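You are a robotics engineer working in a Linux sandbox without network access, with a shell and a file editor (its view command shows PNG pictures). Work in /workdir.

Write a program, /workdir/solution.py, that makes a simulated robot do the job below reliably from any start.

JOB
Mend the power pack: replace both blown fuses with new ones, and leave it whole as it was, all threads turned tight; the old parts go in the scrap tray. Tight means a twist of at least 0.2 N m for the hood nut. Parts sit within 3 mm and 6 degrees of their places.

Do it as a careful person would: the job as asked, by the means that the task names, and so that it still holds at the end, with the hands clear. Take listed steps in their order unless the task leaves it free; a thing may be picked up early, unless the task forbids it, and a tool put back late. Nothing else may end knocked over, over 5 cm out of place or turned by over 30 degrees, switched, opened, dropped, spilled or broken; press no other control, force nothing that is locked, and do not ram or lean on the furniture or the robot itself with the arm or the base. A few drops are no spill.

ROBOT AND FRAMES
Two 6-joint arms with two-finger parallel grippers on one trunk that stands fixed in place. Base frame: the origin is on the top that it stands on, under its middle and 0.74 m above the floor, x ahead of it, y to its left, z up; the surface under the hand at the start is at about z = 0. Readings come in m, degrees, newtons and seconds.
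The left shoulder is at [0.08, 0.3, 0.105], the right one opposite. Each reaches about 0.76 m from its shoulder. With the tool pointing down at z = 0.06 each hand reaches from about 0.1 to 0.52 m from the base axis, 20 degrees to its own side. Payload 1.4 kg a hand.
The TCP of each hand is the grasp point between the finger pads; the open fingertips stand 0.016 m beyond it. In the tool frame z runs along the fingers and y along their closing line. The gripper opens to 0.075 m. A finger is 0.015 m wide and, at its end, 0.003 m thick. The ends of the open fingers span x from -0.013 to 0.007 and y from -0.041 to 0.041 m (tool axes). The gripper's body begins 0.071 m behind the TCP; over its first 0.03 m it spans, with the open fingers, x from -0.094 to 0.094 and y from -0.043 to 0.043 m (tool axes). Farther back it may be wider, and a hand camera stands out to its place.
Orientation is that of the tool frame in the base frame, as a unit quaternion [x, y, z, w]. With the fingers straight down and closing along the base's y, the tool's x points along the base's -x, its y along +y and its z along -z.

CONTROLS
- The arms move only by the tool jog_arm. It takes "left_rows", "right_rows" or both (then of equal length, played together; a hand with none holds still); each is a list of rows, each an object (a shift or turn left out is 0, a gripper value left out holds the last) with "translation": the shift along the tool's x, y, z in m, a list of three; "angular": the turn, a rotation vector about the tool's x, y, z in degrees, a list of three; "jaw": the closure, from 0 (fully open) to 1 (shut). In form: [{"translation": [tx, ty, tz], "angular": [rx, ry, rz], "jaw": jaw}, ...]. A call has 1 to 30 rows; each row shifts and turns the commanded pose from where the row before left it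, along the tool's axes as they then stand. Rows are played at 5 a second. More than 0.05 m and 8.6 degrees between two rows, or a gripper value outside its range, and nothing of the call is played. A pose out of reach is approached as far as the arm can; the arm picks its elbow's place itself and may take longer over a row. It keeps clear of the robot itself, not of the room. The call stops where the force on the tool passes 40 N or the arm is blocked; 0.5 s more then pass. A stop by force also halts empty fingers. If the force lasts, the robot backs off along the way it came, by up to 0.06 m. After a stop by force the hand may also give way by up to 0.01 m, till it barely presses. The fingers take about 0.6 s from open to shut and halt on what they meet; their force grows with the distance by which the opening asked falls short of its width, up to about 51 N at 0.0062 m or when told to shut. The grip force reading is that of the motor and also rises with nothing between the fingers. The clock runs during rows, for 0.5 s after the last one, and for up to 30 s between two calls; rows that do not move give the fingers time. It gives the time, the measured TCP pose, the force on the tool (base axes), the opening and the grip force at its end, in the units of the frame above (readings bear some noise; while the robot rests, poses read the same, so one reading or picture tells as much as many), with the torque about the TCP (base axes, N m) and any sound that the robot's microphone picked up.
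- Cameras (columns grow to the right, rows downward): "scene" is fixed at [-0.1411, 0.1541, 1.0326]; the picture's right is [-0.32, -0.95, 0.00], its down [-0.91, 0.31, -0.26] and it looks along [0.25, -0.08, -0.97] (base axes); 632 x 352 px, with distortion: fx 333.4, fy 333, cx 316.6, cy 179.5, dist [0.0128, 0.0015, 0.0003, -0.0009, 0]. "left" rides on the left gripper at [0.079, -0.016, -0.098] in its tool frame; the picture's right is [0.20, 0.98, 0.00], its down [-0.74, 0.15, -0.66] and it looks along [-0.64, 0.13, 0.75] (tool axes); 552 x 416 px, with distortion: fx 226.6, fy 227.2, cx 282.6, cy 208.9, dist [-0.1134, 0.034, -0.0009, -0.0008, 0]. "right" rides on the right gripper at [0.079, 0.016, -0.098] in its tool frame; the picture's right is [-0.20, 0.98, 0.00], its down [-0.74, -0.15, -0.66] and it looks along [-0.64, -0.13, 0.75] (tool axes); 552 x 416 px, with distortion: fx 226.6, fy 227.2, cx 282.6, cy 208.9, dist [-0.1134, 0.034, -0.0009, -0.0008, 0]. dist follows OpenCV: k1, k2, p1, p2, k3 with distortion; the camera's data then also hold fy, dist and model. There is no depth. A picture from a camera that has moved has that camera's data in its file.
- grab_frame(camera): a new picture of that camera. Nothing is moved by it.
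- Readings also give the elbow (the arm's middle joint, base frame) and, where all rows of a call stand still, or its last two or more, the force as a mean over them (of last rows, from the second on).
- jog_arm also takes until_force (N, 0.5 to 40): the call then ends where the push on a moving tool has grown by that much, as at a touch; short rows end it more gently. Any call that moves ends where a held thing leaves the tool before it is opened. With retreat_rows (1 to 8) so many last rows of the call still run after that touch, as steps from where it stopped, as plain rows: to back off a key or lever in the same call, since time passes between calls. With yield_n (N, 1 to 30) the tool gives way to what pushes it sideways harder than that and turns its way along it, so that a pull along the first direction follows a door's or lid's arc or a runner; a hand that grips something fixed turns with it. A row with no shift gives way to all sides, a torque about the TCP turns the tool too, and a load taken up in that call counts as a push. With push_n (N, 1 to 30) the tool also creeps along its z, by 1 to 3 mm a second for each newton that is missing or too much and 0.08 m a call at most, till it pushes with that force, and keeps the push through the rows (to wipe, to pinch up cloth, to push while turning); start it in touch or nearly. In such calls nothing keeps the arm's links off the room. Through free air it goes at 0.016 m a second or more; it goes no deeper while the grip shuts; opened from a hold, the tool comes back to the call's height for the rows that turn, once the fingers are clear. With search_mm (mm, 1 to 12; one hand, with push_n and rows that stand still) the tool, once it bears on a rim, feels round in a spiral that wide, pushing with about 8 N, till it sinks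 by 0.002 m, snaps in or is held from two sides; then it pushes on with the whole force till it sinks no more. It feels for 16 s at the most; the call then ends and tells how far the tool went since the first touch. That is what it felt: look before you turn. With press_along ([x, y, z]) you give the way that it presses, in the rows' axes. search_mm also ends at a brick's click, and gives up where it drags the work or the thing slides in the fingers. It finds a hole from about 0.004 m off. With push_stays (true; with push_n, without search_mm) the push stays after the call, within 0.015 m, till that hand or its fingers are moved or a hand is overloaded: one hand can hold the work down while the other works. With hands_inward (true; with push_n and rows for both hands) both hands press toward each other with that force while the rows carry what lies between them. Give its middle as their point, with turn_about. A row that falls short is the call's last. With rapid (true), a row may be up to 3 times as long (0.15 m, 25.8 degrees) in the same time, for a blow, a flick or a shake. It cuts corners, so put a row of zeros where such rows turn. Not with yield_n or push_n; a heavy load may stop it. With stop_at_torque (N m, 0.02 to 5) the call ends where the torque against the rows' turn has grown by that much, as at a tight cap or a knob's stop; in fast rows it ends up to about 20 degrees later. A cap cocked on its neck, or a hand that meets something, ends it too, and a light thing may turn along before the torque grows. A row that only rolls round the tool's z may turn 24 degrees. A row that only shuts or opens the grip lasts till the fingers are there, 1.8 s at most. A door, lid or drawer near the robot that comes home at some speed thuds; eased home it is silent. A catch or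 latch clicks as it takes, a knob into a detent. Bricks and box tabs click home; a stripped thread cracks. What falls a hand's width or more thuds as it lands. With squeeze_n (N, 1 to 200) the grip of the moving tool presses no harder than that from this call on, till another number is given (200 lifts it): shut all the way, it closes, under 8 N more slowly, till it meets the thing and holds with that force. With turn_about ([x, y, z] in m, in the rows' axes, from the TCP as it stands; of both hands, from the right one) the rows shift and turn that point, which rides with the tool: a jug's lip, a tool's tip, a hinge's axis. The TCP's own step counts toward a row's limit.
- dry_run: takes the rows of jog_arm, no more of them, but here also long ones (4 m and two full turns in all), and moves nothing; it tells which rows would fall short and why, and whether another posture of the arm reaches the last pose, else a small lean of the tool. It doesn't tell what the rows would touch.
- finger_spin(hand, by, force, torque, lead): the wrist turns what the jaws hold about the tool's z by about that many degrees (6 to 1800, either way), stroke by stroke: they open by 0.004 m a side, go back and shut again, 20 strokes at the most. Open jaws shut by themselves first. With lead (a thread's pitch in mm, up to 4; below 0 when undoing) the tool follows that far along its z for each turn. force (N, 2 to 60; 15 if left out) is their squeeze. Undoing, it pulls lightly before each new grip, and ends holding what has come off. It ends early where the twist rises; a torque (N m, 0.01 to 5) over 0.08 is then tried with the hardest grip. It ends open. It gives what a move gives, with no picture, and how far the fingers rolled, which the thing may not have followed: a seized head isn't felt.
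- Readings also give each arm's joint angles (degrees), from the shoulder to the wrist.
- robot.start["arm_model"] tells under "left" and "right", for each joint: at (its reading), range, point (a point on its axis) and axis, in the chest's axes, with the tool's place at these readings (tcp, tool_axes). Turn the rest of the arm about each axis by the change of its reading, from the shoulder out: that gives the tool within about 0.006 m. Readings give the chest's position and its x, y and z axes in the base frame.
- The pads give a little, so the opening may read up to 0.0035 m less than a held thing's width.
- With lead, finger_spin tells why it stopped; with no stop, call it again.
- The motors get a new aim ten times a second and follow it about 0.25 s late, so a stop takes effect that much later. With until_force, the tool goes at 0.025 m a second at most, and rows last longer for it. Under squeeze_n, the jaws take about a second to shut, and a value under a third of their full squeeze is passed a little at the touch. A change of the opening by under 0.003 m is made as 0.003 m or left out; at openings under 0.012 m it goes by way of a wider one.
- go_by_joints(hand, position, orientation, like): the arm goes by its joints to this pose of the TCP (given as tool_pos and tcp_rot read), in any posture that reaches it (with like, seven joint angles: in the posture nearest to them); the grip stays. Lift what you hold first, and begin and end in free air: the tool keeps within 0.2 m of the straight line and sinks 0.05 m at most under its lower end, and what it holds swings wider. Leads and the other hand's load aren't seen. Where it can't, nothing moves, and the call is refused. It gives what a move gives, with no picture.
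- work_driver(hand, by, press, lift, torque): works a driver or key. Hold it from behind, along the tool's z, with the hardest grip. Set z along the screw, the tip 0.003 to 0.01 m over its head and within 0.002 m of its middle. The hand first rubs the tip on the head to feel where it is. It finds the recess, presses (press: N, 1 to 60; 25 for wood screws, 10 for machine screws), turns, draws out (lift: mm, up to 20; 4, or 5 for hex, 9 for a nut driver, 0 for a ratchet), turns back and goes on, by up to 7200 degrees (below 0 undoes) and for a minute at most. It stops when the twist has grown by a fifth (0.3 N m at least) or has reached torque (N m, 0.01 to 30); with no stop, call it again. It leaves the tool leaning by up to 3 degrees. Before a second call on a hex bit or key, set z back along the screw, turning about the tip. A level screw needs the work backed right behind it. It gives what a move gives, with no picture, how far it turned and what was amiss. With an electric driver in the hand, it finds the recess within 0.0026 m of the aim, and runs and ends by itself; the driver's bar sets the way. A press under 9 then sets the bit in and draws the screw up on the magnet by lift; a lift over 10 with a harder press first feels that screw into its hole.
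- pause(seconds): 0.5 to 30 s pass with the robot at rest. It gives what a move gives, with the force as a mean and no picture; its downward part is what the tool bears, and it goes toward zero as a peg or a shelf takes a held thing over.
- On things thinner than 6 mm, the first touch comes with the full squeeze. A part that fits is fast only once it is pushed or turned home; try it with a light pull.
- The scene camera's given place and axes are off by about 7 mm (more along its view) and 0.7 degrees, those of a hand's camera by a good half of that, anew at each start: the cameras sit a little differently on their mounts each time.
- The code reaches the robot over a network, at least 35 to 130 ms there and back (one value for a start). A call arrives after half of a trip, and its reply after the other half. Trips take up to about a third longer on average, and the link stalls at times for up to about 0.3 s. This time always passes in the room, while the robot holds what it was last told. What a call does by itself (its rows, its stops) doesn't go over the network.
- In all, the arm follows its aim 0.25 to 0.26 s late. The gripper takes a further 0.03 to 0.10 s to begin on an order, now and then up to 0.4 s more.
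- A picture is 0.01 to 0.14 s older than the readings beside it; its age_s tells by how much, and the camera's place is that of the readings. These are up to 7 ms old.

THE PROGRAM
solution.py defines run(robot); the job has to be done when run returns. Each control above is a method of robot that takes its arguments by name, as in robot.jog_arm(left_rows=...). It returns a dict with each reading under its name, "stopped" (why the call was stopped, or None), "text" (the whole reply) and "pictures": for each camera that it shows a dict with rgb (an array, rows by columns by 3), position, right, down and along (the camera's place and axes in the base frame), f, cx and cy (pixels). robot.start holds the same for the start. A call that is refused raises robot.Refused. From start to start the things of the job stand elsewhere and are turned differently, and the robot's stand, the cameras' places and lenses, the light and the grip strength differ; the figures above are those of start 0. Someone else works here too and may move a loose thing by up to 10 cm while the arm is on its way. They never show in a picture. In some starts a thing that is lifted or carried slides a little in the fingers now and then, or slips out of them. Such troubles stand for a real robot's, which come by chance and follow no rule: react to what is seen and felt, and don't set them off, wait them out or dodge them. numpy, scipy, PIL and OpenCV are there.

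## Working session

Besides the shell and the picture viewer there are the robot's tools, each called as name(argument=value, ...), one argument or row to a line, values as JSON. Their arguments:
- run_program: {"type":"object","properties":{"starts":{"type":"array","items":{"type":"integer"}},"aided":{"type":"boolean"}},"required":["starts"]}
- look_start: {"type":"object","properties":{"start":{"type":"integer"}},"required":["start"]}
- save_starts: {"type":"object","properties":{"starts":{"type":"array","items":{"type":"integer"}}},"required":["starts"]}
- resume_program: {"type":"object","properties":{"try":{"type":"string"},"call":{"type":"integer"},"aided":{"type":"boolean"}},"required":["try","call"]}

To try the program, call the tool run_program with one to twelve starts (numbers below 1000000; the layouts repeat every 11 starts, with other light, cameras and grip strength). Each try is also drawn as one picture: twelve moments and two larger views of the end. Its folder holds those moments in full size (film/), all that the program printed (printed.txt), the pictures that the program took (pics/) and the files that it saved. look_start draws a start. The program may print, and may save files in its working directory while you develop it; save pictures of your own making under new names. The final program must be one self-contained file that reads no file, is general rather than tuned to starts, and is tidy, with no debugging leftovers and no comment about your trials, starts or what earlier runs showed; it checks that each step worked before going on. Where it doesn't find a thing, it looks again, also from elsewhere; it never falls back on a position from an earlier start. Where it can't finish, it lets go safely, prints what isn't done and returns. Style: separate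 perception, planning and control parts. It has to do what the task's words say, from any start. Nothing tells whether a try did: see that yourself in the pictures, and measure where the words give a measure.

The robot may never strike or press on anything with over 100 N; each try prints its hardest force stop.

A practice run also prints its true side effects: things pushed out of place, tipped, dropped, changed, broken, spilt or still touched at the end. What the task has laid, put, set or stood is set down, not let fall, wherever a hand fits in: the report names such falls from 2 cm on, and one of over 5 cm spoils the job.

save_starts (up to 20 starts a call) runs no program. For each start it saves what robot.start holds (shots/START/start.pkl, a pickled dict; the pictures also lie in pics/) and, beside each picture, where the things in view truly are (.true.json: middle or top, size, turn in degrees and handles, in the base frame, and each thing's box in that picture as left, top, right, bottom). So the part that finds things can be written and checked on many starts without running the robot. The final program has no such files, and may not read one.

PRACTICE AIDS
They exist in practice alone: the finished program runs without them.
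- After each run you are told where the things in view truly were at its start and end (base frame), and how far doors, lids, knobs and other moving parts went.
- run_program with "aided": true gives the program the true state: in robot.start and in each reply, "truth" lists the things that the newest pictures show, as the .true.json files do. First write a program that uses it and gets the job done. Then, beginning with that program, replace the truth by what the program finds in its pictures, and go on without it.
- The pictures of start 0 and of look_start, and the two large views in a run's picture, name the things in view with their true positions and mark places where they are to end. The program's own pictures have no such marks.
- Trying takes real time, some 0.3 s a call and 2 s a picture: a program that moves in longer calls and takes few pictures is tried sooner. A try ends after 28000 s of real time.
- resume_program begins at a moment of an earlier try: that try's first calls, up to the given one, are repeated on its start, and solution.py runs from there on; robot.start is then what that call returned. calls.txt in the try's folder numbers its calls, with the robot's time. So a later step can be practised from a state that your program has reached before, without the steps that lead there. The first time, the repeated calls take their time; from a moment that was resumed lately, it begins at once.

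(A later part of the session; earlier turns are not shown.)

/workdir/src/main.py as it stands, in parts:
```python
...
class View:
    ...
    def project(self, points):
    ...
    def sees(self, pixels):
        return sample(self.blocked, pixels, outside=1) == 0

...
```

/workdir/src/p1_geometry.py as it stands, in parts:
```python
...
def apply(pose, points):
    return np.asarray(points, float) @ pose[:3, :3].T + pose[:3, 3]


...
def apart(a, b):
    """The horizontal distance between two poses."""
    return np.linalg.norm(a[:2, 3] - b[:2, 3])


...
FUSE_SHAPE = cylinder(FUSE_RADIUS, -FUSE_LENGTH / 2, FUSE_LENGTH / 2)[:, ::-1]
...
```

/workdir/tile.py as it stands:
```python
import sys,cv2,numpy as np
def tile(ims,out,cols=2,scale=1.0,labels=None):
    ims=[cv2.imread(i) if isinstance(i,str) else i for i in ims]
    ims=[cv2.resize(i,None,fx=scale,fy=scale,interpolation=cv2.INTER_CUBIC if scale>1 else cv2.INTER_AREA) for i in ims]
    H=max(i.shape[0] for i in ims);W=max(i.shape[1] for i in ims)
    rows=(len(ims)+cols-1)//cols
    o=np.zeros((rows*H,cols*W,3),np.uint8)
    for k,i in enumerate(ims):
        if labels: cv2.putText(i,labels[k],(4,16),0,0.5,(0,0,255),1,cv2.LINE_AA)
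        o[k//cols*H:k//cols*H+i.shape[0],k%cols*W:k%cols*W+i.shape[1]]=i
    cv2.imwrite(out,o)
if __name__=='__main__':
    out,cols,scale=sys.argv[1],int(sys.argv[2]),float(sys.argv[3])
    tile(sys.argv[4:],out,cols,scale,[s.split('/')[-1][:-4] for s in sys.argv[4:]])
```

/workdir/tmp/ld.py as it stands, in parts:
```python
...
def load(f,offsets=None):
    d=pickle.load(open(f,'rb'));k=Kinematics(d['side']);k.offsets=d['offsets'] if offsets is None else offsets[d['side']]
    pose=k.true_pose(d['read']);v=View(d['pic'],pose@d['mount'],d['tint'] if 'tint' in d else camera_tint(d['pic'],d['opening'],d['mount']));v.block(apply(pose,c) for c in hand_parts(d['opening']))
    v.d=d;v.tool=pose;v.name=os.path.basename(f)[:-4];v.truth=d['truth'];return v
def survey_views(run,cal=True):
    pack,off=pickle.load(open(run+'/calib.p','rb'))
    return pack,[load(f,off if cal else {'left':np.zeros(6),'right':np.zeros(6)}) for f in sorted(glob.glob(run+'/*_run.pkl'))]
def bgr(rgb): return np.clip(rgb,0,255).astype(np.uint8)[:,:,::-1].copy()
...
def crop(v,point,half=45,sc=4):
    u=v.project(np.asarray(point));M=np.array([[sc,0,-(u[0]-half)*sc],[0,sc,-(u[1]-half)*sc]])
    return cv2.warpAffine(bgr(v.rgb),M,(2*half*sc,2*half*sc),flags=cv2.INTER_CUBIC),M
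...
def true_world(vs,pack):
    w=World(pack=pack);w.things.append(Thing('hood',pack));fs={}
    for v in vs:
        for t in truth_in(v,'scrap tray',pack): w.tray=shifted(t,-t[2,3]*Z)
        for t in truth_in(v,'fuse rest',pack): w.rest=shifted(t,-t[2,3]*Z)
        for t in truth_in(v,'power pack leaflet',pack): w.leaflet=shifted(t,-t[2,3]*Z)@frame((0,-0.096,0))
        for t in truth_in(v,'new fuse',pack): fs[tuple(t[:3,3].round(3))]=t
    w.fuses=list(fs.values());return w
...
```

```bash
cd /workdir && cat src/p3*.py src/p4*.py
```

```text
# ======================================================================================
# Planning: what is where, which grasp to take and which way to go
# ======================================================================================

TRAVEL_HEIGHT = 0.15
JOINT_SLACK = 4.0
ROOM = 0.02  # the distance that a way should keep from everything


@dataclass(eq=False)
class Thing:
    kind: str  # "nut", "hood", "blown fuse" or "new fuse"
    pose: np.ndarray
    mounted: bool = False


def box(pose, low, high):
    """An obstacle between two corners of a frame, as (inverse pose of its middle, half size)."""
    low, high = np.asarray(low, float), np.asarray(high, float)
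    return inverse(pose @ frame((low + high) / 2)), (high - low) / 2


def block(pose, half, bottom, top):
    return box(pose, (-half[0], -half[1], bottom), (half[0], half[1], top))


def corners_of(obstacle):
    to_box, half = obstacle
    return apply(inverse(to_box), lattice(-half, half, 1.0))


def boxes_of(thing):
    if thing.kind == "hood":
        return [block(thing.pose, PACK_HALF, DECK, HOOD_TOP), block(thing.pose, (0.032, 0.008), HOOD_TOP, HANDLE_TOP)]
    if thing.kind == "nut":
        return [block(thing.pose, (NUT_RADIUS, NUT_RADIUS), -NUT_HEIGHT / 2, NUT_HEIGHT / 2)]
    return [block(thing.pose, (FUSE_LENGTH / 2, FUSE_RADIUS), -FUSE_RADIUS, FUSE_RADIUS)]


@dataclass
class World:
    """What is known of the table. The fixtures are poses, or None while they haven't been seen."""
    pack: np.ndarray = None
    tray: np.ndarray = None
    rest: np.ndarray = None
    leaflet: np.ndarray = None  # at the middle of its front foot, with y toward its back
    things: list = field(default_factory=list)

    def obstacles(self, without=(), floor=0.0):
        """All that a hand working on a surface at this height has to keep off."""
        found = [block(frame((0.06, y, 0)), (0.04, 0.104), -0.01, 0.008) for y in (0.3, -0.3)]  # the arms' foot plates
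        if self.pack is not None:
            found += [block(self.pack, PACK_HALF, 0, DECK), box(self.pack, (-0.064, 0.018, 0), (0.08, 0.052, 0.084))]
            found += [block(self.pack @ frame(stud), (0.004, 0.004), -0.06, 0) for stud in STUDS]
            found += [block(self.pack @ frame(holder), (0.022, 0.008), -0.02, 0.002) for holder in HOLDERS]
        if self.tray is not None:
            for axis, side in itertools.product((0, 1), (1, -1)):
                wall = TRAY_HALF.copy()
                wall[axis] = 0.003
                found.append(block(self.tray @ frame(np.eye(3)[axis] * side * (TRAY_HALF[axis] - 0.003)), wall, 0, TRAY_RIM))
        if self.rest is not None:
            found += [block(self.rest @ frame(cradle), (0.003, 0.01), 0, REST_TOP) for cradle in CRADLES]
            if floor < REST_BASE / 2:
                found.append(block(self.rest, REST_HALF, 0, REST_BASE))
        if self.leaflet is not None:
            board = self.leaflet @ frame(rotation=turn(-LEAFLET_LEAN * X))
            found.append(box(board, (-LEAFLET_WIDTH / 2, 0, 0), (LEAFLET_WIDTH / 2, 0.2, LEAFLET_LENGTH)))
        return found + [part for thing in self.things if thing not in without for part in boxes_of(thing)]


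def hand_points(opening, held=None, grasp=None):
    """Points over the hand and over the underside of what it holds, in the tool frame."""
    outlines = [finger_outline(z, opening) for z in (FINGERTIP, 0.006, -0.004, -0.014, -0.025, -0.035, -0.05)]
    finger = np.vstack([np.vstack([outline, (outline + np.roll(outline, 1, 0)) / 2]) for outline in outlines])
    half = opening / 2 + 0.02
    parts = [finger, finger * [1, -1, 1],
             lattice((-0.094, -half, -0.055), (0.007, half, -0.055), 0.013),  # the fingers' slides
             lattice((-0.094, -0.043, -0.071), (0.007, 0.043, -0.071), 0.015),  # the body
             lattice((0.07, -0.03, -0.122), (0.097, 0.03, -0.095), 0.03),  # the camera
             lattice((-0.07, -0.025, -0.22), (-0.018, 0.025, -0.1), 0.052)]  # the wrist
    if held is not None:
        to_box, half = boxes_of(held)[0]
        parts.append(apply(grasp @ inverse(held.pose) @ inverse(to_box), lattice(-half, half * [1, 1, -1], 0.012)))
    return np.vstack(parts)


TRUNK = [((0, 0, -0.05), (0, 0, 0.01), 0.05), ((0, 0, 0), (0, 0, 0.075), 0.035), ((0, 0, 0.09), (-0.14, 0, 0.5), 0.018),
         ((0.06, 0.3, 0), (0.06, 0.3, 0.1), 0.04), ((0.06, -0.3, 0), (0.06, -0.3, 0.1), 0.04)]  # rods: ends and radius
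WRIST_MOTOR = lattice((0.04, -0.025, -0.025), (0.1, 0.025, 0.025), 0.06)
OWN_MARGIN = 0.006


def room_at(kinematics, poses, points, obstacles):
    """For each tool pose, the least distance of the hand from the obstacles and from the robot itself."""
    shoulders, elbows, wrists, _ = zip(*(kinematics.skeleton(kinematics.joints(pose)) for pose in poses))
    cloud = np.array([np.vstack([apply(pose, points), apply(wrist, WRIST_MOTOR)]) for pose, wrist in zip(poses, wrists)])
    distances = []
    for to_box, half in obstacles:
        beyond = np.abs(apply(to_box, cloud)) - half
        distances.append(np.linalg.norm(np.maximum(beyond, 0), axis=-1) + np.minimum(beyond.max(-1), 0))
    for start, end, radius in TRUNK + [(np.array(shoulders)[:, None], np.array(elbows)[:, None], 0.035)]:
        offsets, rod = cloud - start, np.subtract(end, start)
        share = np.clip((offsets * rod).sum(-1) / (rod * rod).sum(-1), 0, 1)
        distances.append(np.linalg.norm(offsets - share[..., None] * rod, axis=-1) - radius - OWN_MARGIN)
    return np.min(distances, axis=(0, 2))


def within_reach(kinematics, pose):
    """The pose with the fingers leant outward by as little as the joints need, or None."""
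    across = heading(kinematics.bearing(pose) - 90)
    leant = (turned(pose, lean * across) for lean in range(0, 41, 4))
    return next((candidate for candidate in leant if kinematics.slack(candidate) >= JOINT_SLACK), None)


def joint_line(kinematics, start, end, step=0.03):
    """Poses from just after start up to end along which all joints move evenly."""
    first, last = kinematics.joints(start), kinematics.joints(end)
    for count in itertools.count(max(1, int(np.abs(last - first).max() / 12))):
        poses = [kinematics.forward(q) for q in np.linspace(first, last, count + 1)]
        if all(np.linalg.norm(a[:3, 3] - b[:3, 3]) < step and np.trace(a[:3, :3].T @ b[:3, :3]) > 2.982
               for a, b in zip(poses, poses[1:])):
            return poses[1:]


def plan_ways(kinematics, start, goal, points, obstacles):
    """Ways up, across and down to the goal: first those that keep well clear, then the closer ones."""
    def raised(pose, height):
        return pose if pose[2, 3] >= height else within_reach(kinematics, shifted(pose, (height - pose[2, 3]) * Z))

    close_ways = []
    lowest = min(start[2, 3], goal[2, 3])
    for height in [lowest] + [h for h in (0.11, TRAVEL_HEIGHT, 0.177) if h > lowest + 0.005]:
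        first, last = raised(start, height), raised(goal, height)
        if first is None or last is None:
            continue
        middle = kinematics.forward((kinematics.joints(first) + kinematics.joints(last)) / 2)
        vias = [within_reach(kinematics, frame(kinematics.polar(radius, kinematics.bearing(middle), middle[2, 3]),
                                               middle[:3, :3])) for radius in (0.16, 0.22, 0.28)]
        for stops in [[first, last]] + [[first, via, last] for via in vias if via is not None]:
            way = straight_line(start, first, 0.025) if first is not start else []
            for a, b in zip(stops, stops[1:]):
                way += joint_line(kinematics, a, b)
            way += straight_line(last, goal, 0.025) if last is not goal else []
            room = room_at(kinematics, [start] + way, points, obstacles)
            if room.min() >= min(ROOM, room[0], room[-1]):
                yield way
            elif room.min() > min(0.0, room[0], room[-1]):
                close_ways.append((len(way) + 40 * (np.maximum(1 - room / ROOM, 0) ** 2).sum(), way))
    yield from (way for _, way in sorted(close_ways, key=lambda entry: entry[0]))


def backed_off(kinematics, tool, distance):
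    """The pose this far back along the fingers."""
    return within_reach(kinematics, tool @ frame(-distance * Z))


def room_to_work(kinematics, tool, points, obstacles):
    """The room that the hand has at a pose and on the last of its way there; -1 if it is out of reach."""
    approach = [tool] + [backed_off(kinematics, tool, distance) for distance in (0.025, 0.05)]
    if kinematics.slack(tool) < JOINT_SLACK + 2 or any(pose is None for pose in approach):
        return -1.0
    return room_at(kinematics, approach, points, obstacles).min()


GRIP_DEPTH = {"hood": HANDLE_TOP - 0.005, "nut": FINGERTIP - NUT_HEIGHT / 2,  # the thing's origin along the tool's z
              "new fuse": FINGERTIP - FUSE_RADIUS, "blown fuse": FINGERTIP - FUSE_RADIUS}


@dataclass(frozen=True)
class Grasp:
    """How the hand stands to a thing: turned about the vertical, leant about the jaws' line and rolled across it."""
    width: float  # of the thing between the pads
    gap: float  # beside each open finger
    yaw: float
    lean: float = 0.0
    roll: float = 0.0

    @property
    def opening(self):
        return self.width + 2 * self.gap

    def tool(self, thing):
        """The tool's pose for this grasp of the thing where it is."""
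        rotation = turn((yaw_of(thing.pose) + self.yaw) * Z) @ turn(self.roll * X) @ turn(-self.lean * Y) @ FINGERS_DOWN
        between_pads = np.array([-0.002 + 0.007 * np.sin(np.radians(self.lean)), 0, GRIP_DEPTH[thing.kind]])
        return frame(thing.pose[:3, 3] - rotation @ between_pads, rotation)

    def is_square(self, kind):
        """Whether the thing can be mounted straight from this grasp."""
        return kind == "hood" or self.lean == 0 and (kind == "nut" or self.yaw % 180 == 0 and abs(self.roll) <= 10)


def grasp_choices(kind):
    leans, rolls = (0, 10, -10, 20, -20, 30, 40), (0, 10, -10, 20, -20)
    if kind == "hood":
        return [Grasp(HANDLE_WIDTH, 0.012, yaw, lean) for yaw in (0, 180) for lean in leans[:4]]
    if kind == "nut":
        return [Grasp(2 * NUT_RADIUS, 0.008, yaw, lean) for yaw in range(0, 360, 20) for lean in leans]
    across = [Grasp(2 * FUSE_RADIUS, gap, flip + askew, lean, roll) for flip in (0, 180) for lean in leans for roll in rolls
              for gap, askew in ((0.007, 0), (0.004, 0), (0.008, 18), (0.008, -18))]
    return across + [Grasp(FUSE_LENGTH, 0.005, yaw, lean) for yaw in (90, 270) for lean in leans]


def plan_grasps(world, thing, arms):
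    """The possible (kinematics, grasp) pairs for a loose thing, the best first."""
    obstacles = world.obstacles(without=[thing], floor=thing.pose[2, 3] - HEIGHT_AT_REST[thing.kind])
    choices = grasp_choices(thing.kind)
    hands = {opening: hand_points(opening) for opening in {grasp.opening for grasp in choices}}
    ranked = []
    for kinematics, grasp in itertools.product(arms, choices):
        tool = grasp.tool(thing)
        room = room_to_work(kinematics, tool, hands[grasp.opening], obstacles)
        if room > 0:
            q = kinematics.joints(tool)
            askew = 0 if thing.kind == "nut" else abs((grasp.yaw + 45) % 90 - 45)
            cost = (60 * max(0.0, 1 - room / 0.012) + 20 * (not grasp.is_square(thing.kind)) + 5e3 * max(0.0, 0.007 - grasp.gap)
                    + 0.3 * abs(grasp.lean) + 0.7 * abs(grasp.roll) + 0.6 * askew + 0.05 * abs(q[5])
                    + 2 * max(0.0, q[2] - 146) + 80 * max(0.0, apart(tool, frame(kinematics.base)) - 0.28))
            ranked.append((cost, room, kinematics, grasp))
    return sorted(ranked, key=lambda entry: entry[0])


# ======================================================================================
# Control: one arm, moved in true poses
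# ======================================================================================

FULL_OPENING = 0.075
MOST_ROWS = 30


class Trouble(Exception):
    """A step has not worked out."""


class Arm:
    """`read` is the tool's pose as the motors tell it, and `aim` the pose that they are told to hold."""

    def __init__(self, robot, side):
        self.robot, self.side = robot, side
        self.kinematics = Kinematics(side)
        self.held = self.hold = None  # the thing in the fingers and its pose in the tool frame
        self.sounds = []
        self.take(robot.start)
        self.aim = self.read
        picture = robot.start["pictures"][side]
        self.mount = calibrate_mount(picture, self.opening, inverse(self.read) @ stated_camera_pose(picture))
        self.tint = camera_tint(picture, self.opening, self.mount)

    @property
    def pose(self):
        return self.kinematics.true_pose(self.read)

    def take(self, reply):
        self.read = frame(reply[f"{self.side}_tool_pos"], Rotation.from_quat(reply[f"{self.side}_tcp_rot"]).as_matrix())
        self.opening = reply[f"{self.side}_grip_width"]
        self.sounds.append(str(reply.get("heard", "")))
        if self.held is not None:
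            self.held.pose = self.pose @ self.hold

    def look(self):
        view = View(self.robot.grab_frame(camera=self.side)["pictures"][self.side], self.pose @ self.mount, self.tint)
        view.block(apply(self.pose, corners) for corners in hand_parts(self.opening))
        return view

    def rows(self, aims):
        steps = (inverse(last) @ aim for last, aim in zip([self.aim] + aims, aims))
        return [{"translation": step[:3, 3].tolist(), "angular": turn_between(np.eye(4), step).tolist()} for step in steps]

    def play(self, aims, opening=None, **options):
        """Sends the motors through these aims. Returns whether that went to its end."""
        for first in range(0, len(aims), MOST_ROWS):
            part = aims[first:first + MOST_ROWS]
            rows = self.rows(part)
            if opening is not None:
                rows[0]["jaw"] = 1 - opening / FULL_OPENING
            reply = self.robot.jog_arm(**{f"{self.side}_rows": rows}, **options)
            self.take(reply)
            self.aim = self.read if reply["stopped"] else part[-1]
            if self.held is not None and "left the tool" in str(reply["stopped"]):
                lost, self.held = self.held, None
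                raise Trouble(f"the {lost.kind} slipped out of the fingers")
            if reply["stopped"]:
                return False
        return True

    def relax(self):
        """With nothing pressing on the tool, the aim can be no farther from it than the joints' friction allows."""
        shift = np.clip(self.aim[:3, 3] - self.read[:3, 3], -0.0015, 0.0015)
        self.aim = turned(shifted(self.read, shift), np.clip(turn_between(self.read, self.aim), -0.3, 0.3))

    def press(self, goal, step=0.004, turn_step=7.0, **options):
        """Aims along a straight line, whatever is in the way. Returns whether nothing stopped the move."""
        return self.play(straight_line(self.aim, self.kinematics.read_pose(goal), step, turn_step), **options)

    def move(self, goal, step=0.015, **options):
        """Goes along a straight line through free air."""
        if not self.press(goal, step, **options):
            raise Trouble(f"the {self.side} hand met something")
        self.relax()

    def settle(self, goal, tolerance=0.0007):
        """Corrects the aim till the tool has come to the goal."""
        wanted = self.kinematics.read_pose(goal)
        for _ in range(5):
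            self.relax()
            shift, rotation = wanted[:3, 3] - self.read[:3, 3], turn_between(self.read, wanted)
            if np.abs(shift * [1, 1, 0.6]).max() < tolerance and np.abs(rotation).max() < 0.5:
                break
            self.play(straight_line(self.aim, turned(shifted(self.aim, 0.8 * shift), 0.7 * rotation), 0.015))
        self.relax()

    def reaches(self, way):
        """Whether the robot can follow these poses without meeting itself."""
        aims = [self.kinematics.read_pose(pose) for pose in way[::-1][::len(way) // MOST_ROWS + 1][::-1]]
        return "fall short" not in self.robot.dry_run(**{f"{self.side}_rows": self.rows(aims)})["text"]

    def go(self, goal, world, opening=None):
        """Travels to the goal clear of all that is known. Returns whether there was a way."""
        points = hand_points(max(self.opening, opening or 0), self.held, self.hold)
        ways = plan_ways(self.kinematics, self.pose, goal, points, world.obstacles(without=[self.held]))
        way = next(filter(self.reaches, itertools.islice(ways, 6)), None)
        if way is None:
            return False
        if not self.play([self.kinematics.read_pose(pose) for pose in way], opening):
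            raise Trouble(f"the {self.side} hand was stopped on its way")
        self.relax()
        return True

    def touch(self, goal, beyond=0.007):
        """Comes down on what is expected at the goal and stays there lightly. Returns how far above it that is."""
        for _ in range(3):
            pressed = self.press(shifted(goal, -beyond * Z), until_force=6)
            if pressed or self.pose[2, 3] < goal[2, 3] + 0.002:
                break
        above = self.pose[2, 3] - goal[2, 3]
        self.play(straight_line(self.aim, self.read, 0.01))
        return above

    def grip(self, squeeze=200):
        """Shuts the fingers and returns how wide the thing between them reads."""
        self.play([self.aim], opening=0.0, squeeze_n=squeeze)
        self.relax()
        return self.opening

    def release(self, opening):
        self.held = None
        self.play([self.aim], opening=opening)
        self.relax()

    def twist(self):
        """How far the tool lags behind its aim about the vertical, which grows with the torque."""
        return turn_between(self.read, self.aim)[2]
```

```bash
cd /workdir && cat src/dev_wrap.py src/x_survey.py src/build.py; echo ------; cat tmp/ld.py; echo -----; cat tmp/t13.py; ls runs/029_start11; ls runs
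```

```text
# ---------------------------------------------------------------- development wrapper
import os, pickle, time, traceback
np.set_printoptions(precision=4, suppress=True, linewidth=200)
CALLS = [0]
TRUTH = [None]


def log(*a):
    with open("log.txt", "a") as f:
        print(*a, file=f)


def P(pose):
    if pose is None:
        return "None"
    return "(%.1f %.1f %.1f | yaw %.1f tilt %.1f)" % (*(pose[:3, 3] * 1e3), yaw_of(pose), min(tilt_of(pose), 180 - tilt_of(pose)))


class Proxy:
    def __init__(self, robot):
        self._r = robot
        self.start, self.Refused = robot.start, robot.Refused
        TRUTH[0] = robot.start.get("truth")

    def __getattr__(self, name):
        def call(**kw):
            r = getattr(self._r, name)(**kw)
            CALLS[0] += 1
            self.last = r
            if r.get("truth") is not None:
                TRUTH[0] = r["truth"]
            if name == "dry_run" and "fall short" in r["text"]:
                log("   dry:", r["text"][:200])
            return r
        return call


_play, _look = Arm.play, Arm.look


def play(self, aims, opening=None, **options):
    import sys
    names, f = [], sys._getframe(1)
    while f is not None and len(names) < 4:
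        if not f.f_code.co_name.startswith(("<", "wrapped")):
            names.append(f.f_code.co_name)
        f = f.f_back
    try:
        return _play(self, aims, opening, **options)
    finally:
        r, s = self.robot.last, self.side
        log(f"#{CALLS[0]} [{r['t']:.1f}] {s[0]} {'<'.join(names)} n={len(aims)}", P(self.pose), "lag", ((aims[-1][:3, 3] - self.read[:3, 3]) * 1e3).round(1),
            turn_between(self.read, aims[-1]).round(1), "F", r[s + "_force"], "Tz", r[s + "_ft_torque"][2], "w", self.opening,
            r["stopped"] or "", r.get("heard", ""))


def look(self):
    import sys
    view = _look(self)
    r = self.robot.last
    tag = sys._getframe(1).f_code.co_name
    view.truth, view.name = r.get("truth"), f"{CALLS[0]:03d}_{self.side[0]}_{tag}"
    pickle.dump({"pic": r["pictures"][self.side], "truth": r.get("truth"), "side": self.side, "read": self.read, "mount": self.mount,
                 "offsets": self.kinematics.offsets.copy(), "opening": self.opening, "tint": self.tint, "pose": self.pose,
                 "held": None if self.held is None else self.held.kind, "hold": self.hold}, open(view.name + ".pkl", "wb"))
    log("   look", view.name)
    return view


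Arm.play, Arm.look = play, look


def traced(owner, name, show=lambda out: out):
    inner = owner[name] if isinstance(owner, dict) else getattr(owner, name)

    def wrapped(*a, **k):
        t = time.process_time()
        out = inner(*a, **k)
        log(f"   {name} ->", show(out), "%.2fs" % (time.process_time() - t))
        return out
    if isinstance(owner, dict):
        owner[name] = wrapped
    else:
        setattr(owner, name, wrapped)


for _n in ("find_hood", "find_board", "calibrate_joints"):
    traced(globals(), _n, P)
def truth_world(seen):
    w = World()
    for (n, c), o in seen.items():
        Q = level((c[0], c[1], 0), o['yaw'])
        if n == 'scrap tray': w.tray = Q
        if n == 'fuse rest': w.rest = Q
        if n == 'power pack leaflet': w.leaflet = Q @ frame((0, -0.096, 0))
        if n == 'new fuse': w.things.append(Thing('new fuse', level(c, o['yaw'])))
    return w

def run(robot):
    robot = Proxy(robot)
    arms = [Arm(robot, s) for s in ("left", "right")]
    world = World()
    seen = {}
    def note():
        for o in TRUTH[0]:
            if 'centre' in o: seen[(o['name'], tuple(o['centre']))] = o
    def station(arm, b, r, spin):
        k = arm.kinematics
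        return within_reach(k, pointing_down(k.polar(r, -k.sign * b, 0.16), -k.sign * (b + spin)))
    for arm in arms:
        k = arm.kinematics
        outward = max(k.sign * k.bearing(arm.pose), 15)
        q = k.joints(arm.pose); q[0] = -outward
        arm.release(0.02)
        arm.play(joint_line(k, arm.pose, k.forward(q)))
        arm.move(station(arm, -outward, 0.2, 0), step=0.02)
    pack = level((0.135, -0.06, 0), -90)
    sightings = []
    for arm in arms:
        k = arm.kinematics
        for b, r, spin in [(-15, 0.2, 0), (30, 0.21, 0), (105, 0.18, -65), (70, 0.21, 0), (70, 0.21, 90)]:
            log("go", arm.go(station(arm, b, r, spin), world, 0.075))
            arm.look(); note()
        world.pack = pack
        stud = min((pack @ frame(s) for s in STUDS), key=lambda s: apart(s, frame(k.base)))
        for share, spin, z in [(0.5, 65, 0.155), (1, 0, 0.16), (0.5, -65, 0.155)]:
            at = frame(np.append(pack[:2, 3] + share * (stud[:2, 3] - pack[:2, 3]), z))
            log("go", arm.go(within_reach(k, pointing_down(at[:3, 3], k.bearing(at) - k.sign * spin)), world))
            hood = find_hood(arm.look(), pack); note()
            if hood is not None:
                sightings.append((k, arm.read, inverse(hood) @ arm.pose))
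        arm.go(station(arm, -15, 0.2, 0), world)
    true_pack = pack
    pack = calibrate_joints(sightings, pack)
    for k, read, on in sightings:
        log(k.sign, P(k.true_pose(read) @ inverse(on)))
    log([a.kinematics.offsets for a in arms])
    pickle.dump((pack, {a.side: a.kinematics.offsets for a in arms}), open("calib.p", "wb"))
    world = truth_world(seen); world.pack = pack
    world.things.append(Thing("hood", pack))
    def close(arm):
        arm.look()
    for fuse in [t for t in world.things if t.kind == "new fuse"]:
        for cost, room, k, grasp in plan_grasps(world, fuse, [a.kinematics for a in arms])[:3]:
            arm = next(a for a in arms if a.kinematics is k)
            tool = grasp.tool(fuse)
            log("grasp", cost, room, arm.side, grasp)
            if arm.go(backed_off(k, tool, 0.05), world, grasp.opening):
                close(arm)
                arm.move(backed_off(k, tool, 0.03)); close(arm)
                log("back", arm.go(station(arm, -15, 0.2, 0), world))
                break
import glob,sys,os
os.chdir('/workdir/src')
s=''.join(open(f).read() for f in sorted(glob.glob('p[0-9]_*.py'))).rstrip()+'\n'
open('main.py','w').write(s)
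if 'final' in sys.argv: open('/workdir/solution.py','w').write(s)
elif len(sys.argv)>1: open('/workdir/solution.py','w').write(s+open('dev_wrap.py').read()+'\n'+open(sys.argv[1]).read())
------
import sys,time,json,glob,pickle,os; sys.path.insert(0,'/workdir/src'); sys.path.insert(0,'/workdir')
from main import *
from tile import tile
np.set_printoptions(precision=4,suppress=True,linewidth=170)
def P(pose):
    if pose is None: return "None"
    return "(%.1f %.1f %.1f | yaw %.1f tilt %.1f)" % (*(pose[:3, 3] * 1e3), yaw_of(pose), min(tilt_of(pose), 180 - tilt_of(pose)))
def load(f,offsets=None):
    d=pickle.load(open(f,'rb'));k=Kinematics(d['side']);k.offsets=d['offsets'] if offsets is None else offsets[d['side']]
    pose=k.true_pose(d['read']);v=View(d['pic'],pose@d['mount'],d['tint'] if 'tint' in d else camera_tint(d['pic'],d['opening'],d['mount']));v.block(apply(pose,c) for c in hand_parts(d['opening']))
    v.d=d;v.tool=pose;v.name=os.path.basename(f)[:-4];v.truth=d['truth'];return v
def survey_views(run,cal=True):
    pack,off=pickle.load(open(run+'/calib.p','rb'))
    return pack,[load(f,off if cal else {'left':np.zeros(6),'right':np.zeros(6)}) for f in sorted(glob.glob(run+'/*_run.pkl'))]
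def bgr(rgb): return np.clip(rgb,0,255).astype(np.uint8)[:,:,::-1].copy()
def truth(v,name):
    return [level(t['centre'],t['yaw']) for t in v.truth if t['name']==name and 'centre' in t]
TP=level((0.135,-0.06,0),-90)
def truth_in(v,name,pack): return [pack@inverse(TP)@t for t in truth(v,name)]
def crop(v,point,half=45,sc=4):
    u=v.project(np.asarray(point));M=np.array([[sc,0,-(u[0]-half)*sc],[0,sc,-(u[1]-half)*sc]])
    return cv2.warpAffine(bgr(v.rgb),M,(2*half*sc,2*half*sc),flags=cv2.INTER_CUBIC),M
def dots(im,M,px,col=(0,0,255)):
    for p in np.reshape(px,(-1,2)):
        q=M[:,:2]@p+M[:,2];cv2.circle(im,(int(round(q[0])),int(round(q[1]))),1,col,-1)
def true_world(vs,pack):
    w=World(pack=pack);w.things.append(Thing('hood',pack));fs={}
    for v in vs:
        for t in truth_in(v,'scrap tray',pack): w.tray=shifted(t,-t[2,3]*Z)
        for t in truth_in(v,'fuse rest',pack): w.rest=shifted(t,-t[2,3]*Z)
        for t in truth_in(v,'power pack leaflet',pack): w.leaflet=shifted(t,-t[2,3]*Z)@frame((0,-0.096,0))
        for t in truth_in(v,'new fuse',pack): fs[tuple(t[:3,3].round(3))]=t
    w.fuses=list(fs.values());return w
def rel(a,b):
    if a is None: return 'None'
    d=inverse(b)@a;return '(%5.1f %5.1f %5.1f %5.1f)'%(*(d[:3,3]*1e3),(yaw_of(d)+90)%180-90)
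-----
from ld import *
ims=[];nm=[]
for i in range(11,22):
    pack,vs=survey_views(f'/workdir/runs/029_start{i}');w=true_world(vs,pack)
    good={k:[] for k in range(len(w.fuses))};bad=[];t=time.time()
    for v in vs:
        v.block([corners_of(block(pack,PACK_HALF,0,HOOD_TOP+0.012)),corners_of(World(leaflet=w.leaflet).obstacles()[-1])])
        for sc,p in spot_fuses(v,np.append(v.tool[:2,3],0.005),0.2):
            q,sh=fit_shape(v,[FUSE_SHAPE],p,[.004,.004,.002,.01,.01,10])
            d=[apart(p,f) for f in w.fuses];k=int(np.argmin(d))
            if d[k]<0.02: good[k].append('%.2f/%.2f'%(sc,sh))
            else:
                bad.append('%.2f/%.2f'%(sc,sh))
                if sh>0.45: ims.append(crop(v,p[:3,3],25,3)[0]);nm.append(f'{i} %.2f/%.2f'%(sc,sh))
    print(i,'%.1fs'%(time.time()-t),*[' '.join(g) for g in good.values()],'BAD '+' '.join(bad),sep='\n    ')
tile(ims[:60],'/workdir/tmp/a.png',10,1.0,nm)
009_l_run.pkl
012_l_run.pkl
015_l_run.pkl
018_l_run.pkl
021_l_run.pkl
024_l_run.pkl
027_l_run.pkl
030_l_run.pkl
035_r_run.pkl
038_r_run.pkl
041_r_run.pkl
044_r_run.pkl
047_r_run.pkl
050_r_run.pkl
053_r_run.pkl
056_r_run.pkl
062_l_close.pkl
064_l_close.pkl
079_r_close.pkl
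081_r_close.pkl
calib.p
calls.txt
film
film.png
log.txt
pics
printed.txt
solution.py
002_start1
003_start0
004_start6
007_start0
007_start5
007_start6
007_start8
008_start6
009_start6
010_start6
011_start6
012_start6
013_start6
014_start6
015_start6
016_start6
017_start0
017_start5
017_start6
018_start6
019_start6
020_start6
021_start6
022_start6
023_start6
024_start6
025_start6
026_start6
027_start6
028_start1
028_start10
029_start11
029_start12
029_start13
029_start14
029_start15
029_start16
029_start17
029_start18
029_start19
029_start20
029_start21
```

```bash
cd /workdir/tmp && cat ../tile.py ../show.py; cat > t14.py <<'E'
from ld import *
i=int(sys.argv[1])
pack,vs=survey_views(f'/workdir/runs/029_start{i}')
tile([bgr(v.rgb) for v in vs],'/workdir/tmp/a.png',4,0.8,[v.name for v in vs])
E
python3 t14.py 12; cat t11.py
```

```text
import sys,cv2,numpy as np
def tile(ims,out,cols=2,scale=1.0,labels=None):
    ims=[cv2.imread(i) if isinstance(i,str) else i for i in ims]
    ims=[cv2.resize(i,None,fx=scale,fy=scale,interpolation=cv2.INTER_CUBIC if scale>1 else cv2.INTER_AREA) for i in ims]
    H=max(i.shape[0] for i in ims);W=max(i.shape[1] for i in ims)
    rows=(len(ims)+cols-1)//cols
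    o=np.zeros((rows*H,cols*W,3),np.uint8)
    for k,i in enumerate(ims):
        if labels: cv2.putText(i,labels[k],(4,16),0,0.5,(0,0,255),1,cv2.LINE_AA)
        o[k//cols*H:k//cols*H+i.shape[0],k%cols*W:k%cols*W+i.shape[1]]=i
    cv2.imwrite(out,o)
if __name__=='__main__':
    out,cols,scale=sys.argv[1],int(sys.argv[2]),float(sys.argv[3])
    tile(sys.argv[4:],out,cols,scale,[s.split('/')[-1][:-4] for s in sys.argv[4:]])
import sys,glob,pickle,os,cv2
from tile import tile
run=sys.argv[1];cols=int(sys.argv[2]);sc=float(sys.argv[3]);crop=eval(sys.argv[4]) if sys.argv[4]!='-' else None
fs=[f'{run}/{n}.pkl' for n in sys.argv[5:]] or sorted(glob.glob(run+'/*.pkl'),key=os.path.getmtime)
ims=[pickle.load(open(f,'rb'))['pic']['rgb'][:,:,::-1].copy() for f in fs]
if crop: ims=[i[crop[1]:crop[3],crop[0]:crop[2]] for i in ims]
tile(ims,'/workdir/tmp/a.png',cols,sc,[os.path.basename(f)[:-4] for f in fs])
from ld import *
ims=[]
for i in range(11,22):
    pack,vs=survey_views(f'/workdir/runs/029_start{i}');w=true_world(vs,pack)
    for v in vs: v.block([corners_of(block(pack,PACK_HALF,0,HOOD_TOP+0.012))])
    t=time.time();m=TableMap(vs);t1=time.time()-t;L=m.find_leaflet();t2=time.time()-t
    out=[]
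    for ev,half,h,T in ((redness,TRAY_HALF,0.02,w.tray),(woodenness,REST_HALF,0.01,w.rest)):
        rs=[find_slab(v,ev,half,h,v.tool[:3,3],0.15) for v in vs]
        r=max(rs,key=lambda r:r[0]);out+=['%.2f'%r[0],rel(r[1],T),'worst false %.2f'%max([0]+[s for s,p in rs if apart(p,T)>0.04])]
    print(i,'%.1f %.1f %.1f'%(t1,t2,time.time()-t),rel(L,w.leaflet),*out)
    im=bgr(m.rgb);im[m.bare_within<0.001]=(0,0,255);ims.append(im.transpose(1,0,2)[::-1,::-1].copy())
tile(ims,'/workdir/tmp/a.png',4,1.0,[str(i) for i in range(11,22)])
```

View /workdir/tmp/a.png

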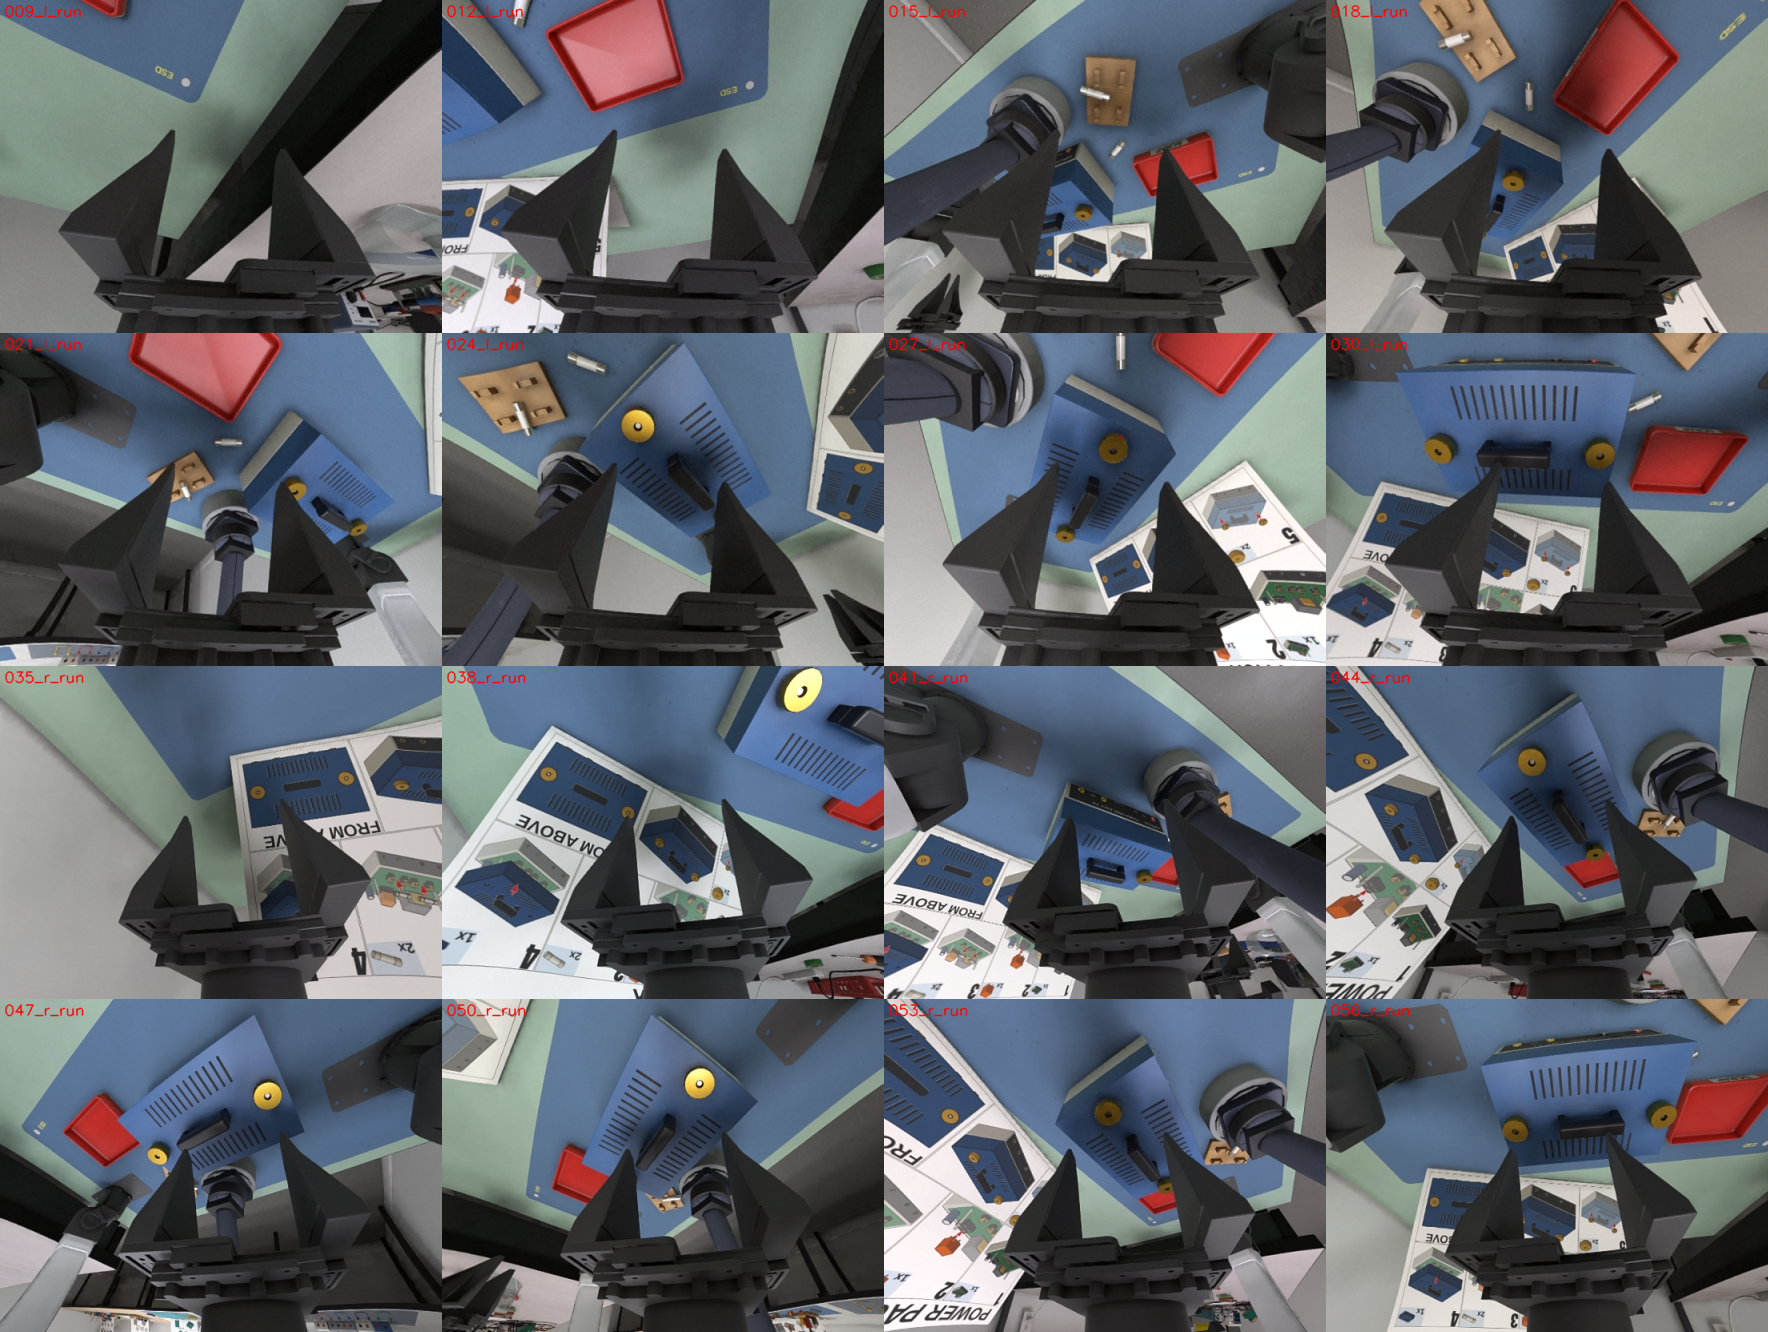

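```bash
cd /workdir/tmp && cat > t15.py <<'E'
from ld import *
ims=[];nm=[]
for i in range(11,22):
    run=f'/workdir/runs/029_start{i}'
    pack,vs=survey_views(run);w=true_world(vs,pack)
    for f in sorted(glob.glob(run+'/*_close.pkl'))[1::2]:
        v=load(f);fu=min(w.fuses,key=lambda q:apart(q,v.tool))
        ims.append(crop(v,fu[:3,3],55,2)[0]);nm.append(f'{i} '+v.name[:5])
    for fu in w.fuses:
        c=[v for v in vs if v.sees(v.project(apply(fu,FUSE_SHAPE))).all()]
        c.sort(key=lambda v:np.linalg.norm(v.eye-fu[:3,3]))
        ims.append(crop(c[0],fu[:3,3],27.5,4)[0]);nm.append(f'{i} s'+c[0].name[:5])
tile(ims,'/workdir/tmp/a.png',8,1.0,nm)
E
python3 t15.py
```

```text
Traceback (most recent call last):
  File "/workdir/tmp/t15.py", line 12, in <module>
    ims.append(crop(c[0],fu[:3,3],27.5,4)[0]);nm.append(f'{i} s'+c[0].name[:5])
               ~~~~^^^^^^^^^^^^^^^^^^^^^^
  File "/workdir/tmp/ld.py", line 22, in crop
    return cv2.warpAffine(bgr(v.rgb),M,(2*half*sc,2*half*sc),flags=cv2.INTER_CUBIC),M
           ~~~~~~~~~~~~~~^^^^^^^^^^^^^^^^^^^^^^^^^^^^^^^^^^^^^^^^^^^^^^^^^^^^^^^^^^
cv2.error: OpenCV(4.12.0) :-1: error: (-5:Bad argument) in function 'warpAffine'
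> Overload resolution failed:
>  - Can't parse 'dsize'. Sequence item with index 0 has a wrong type
>  - Can't parse 'dsize'. Sequence item with index 0 has a wrong type
```

View /workdir/tmp/a.png

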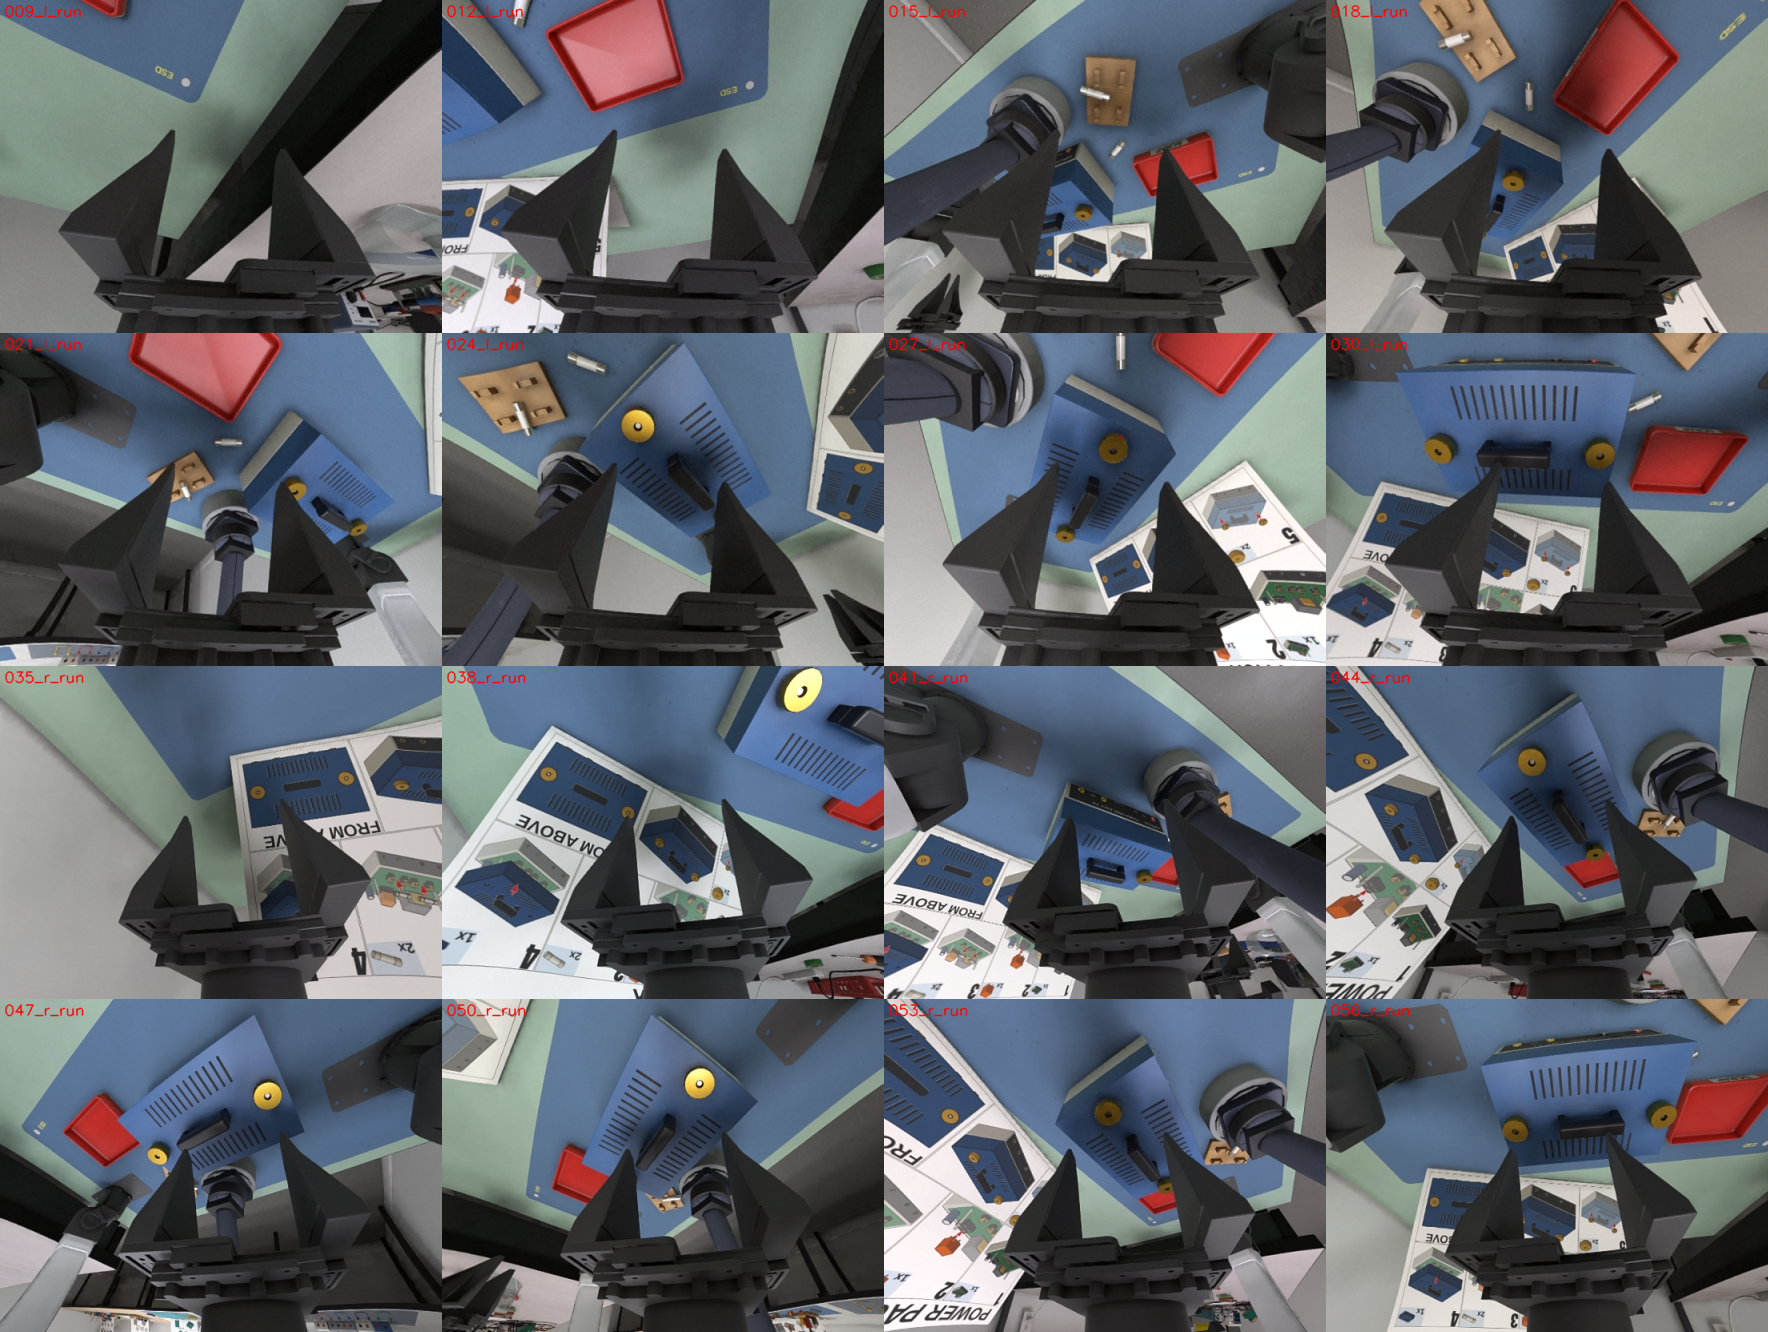

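```bash
cd /workdir/tmp && sed -i 's/27.5,4/22,4/; s/55,2)/44,2)/' t15.py && python3 t15.py && echo ok
```

```text
ok
```

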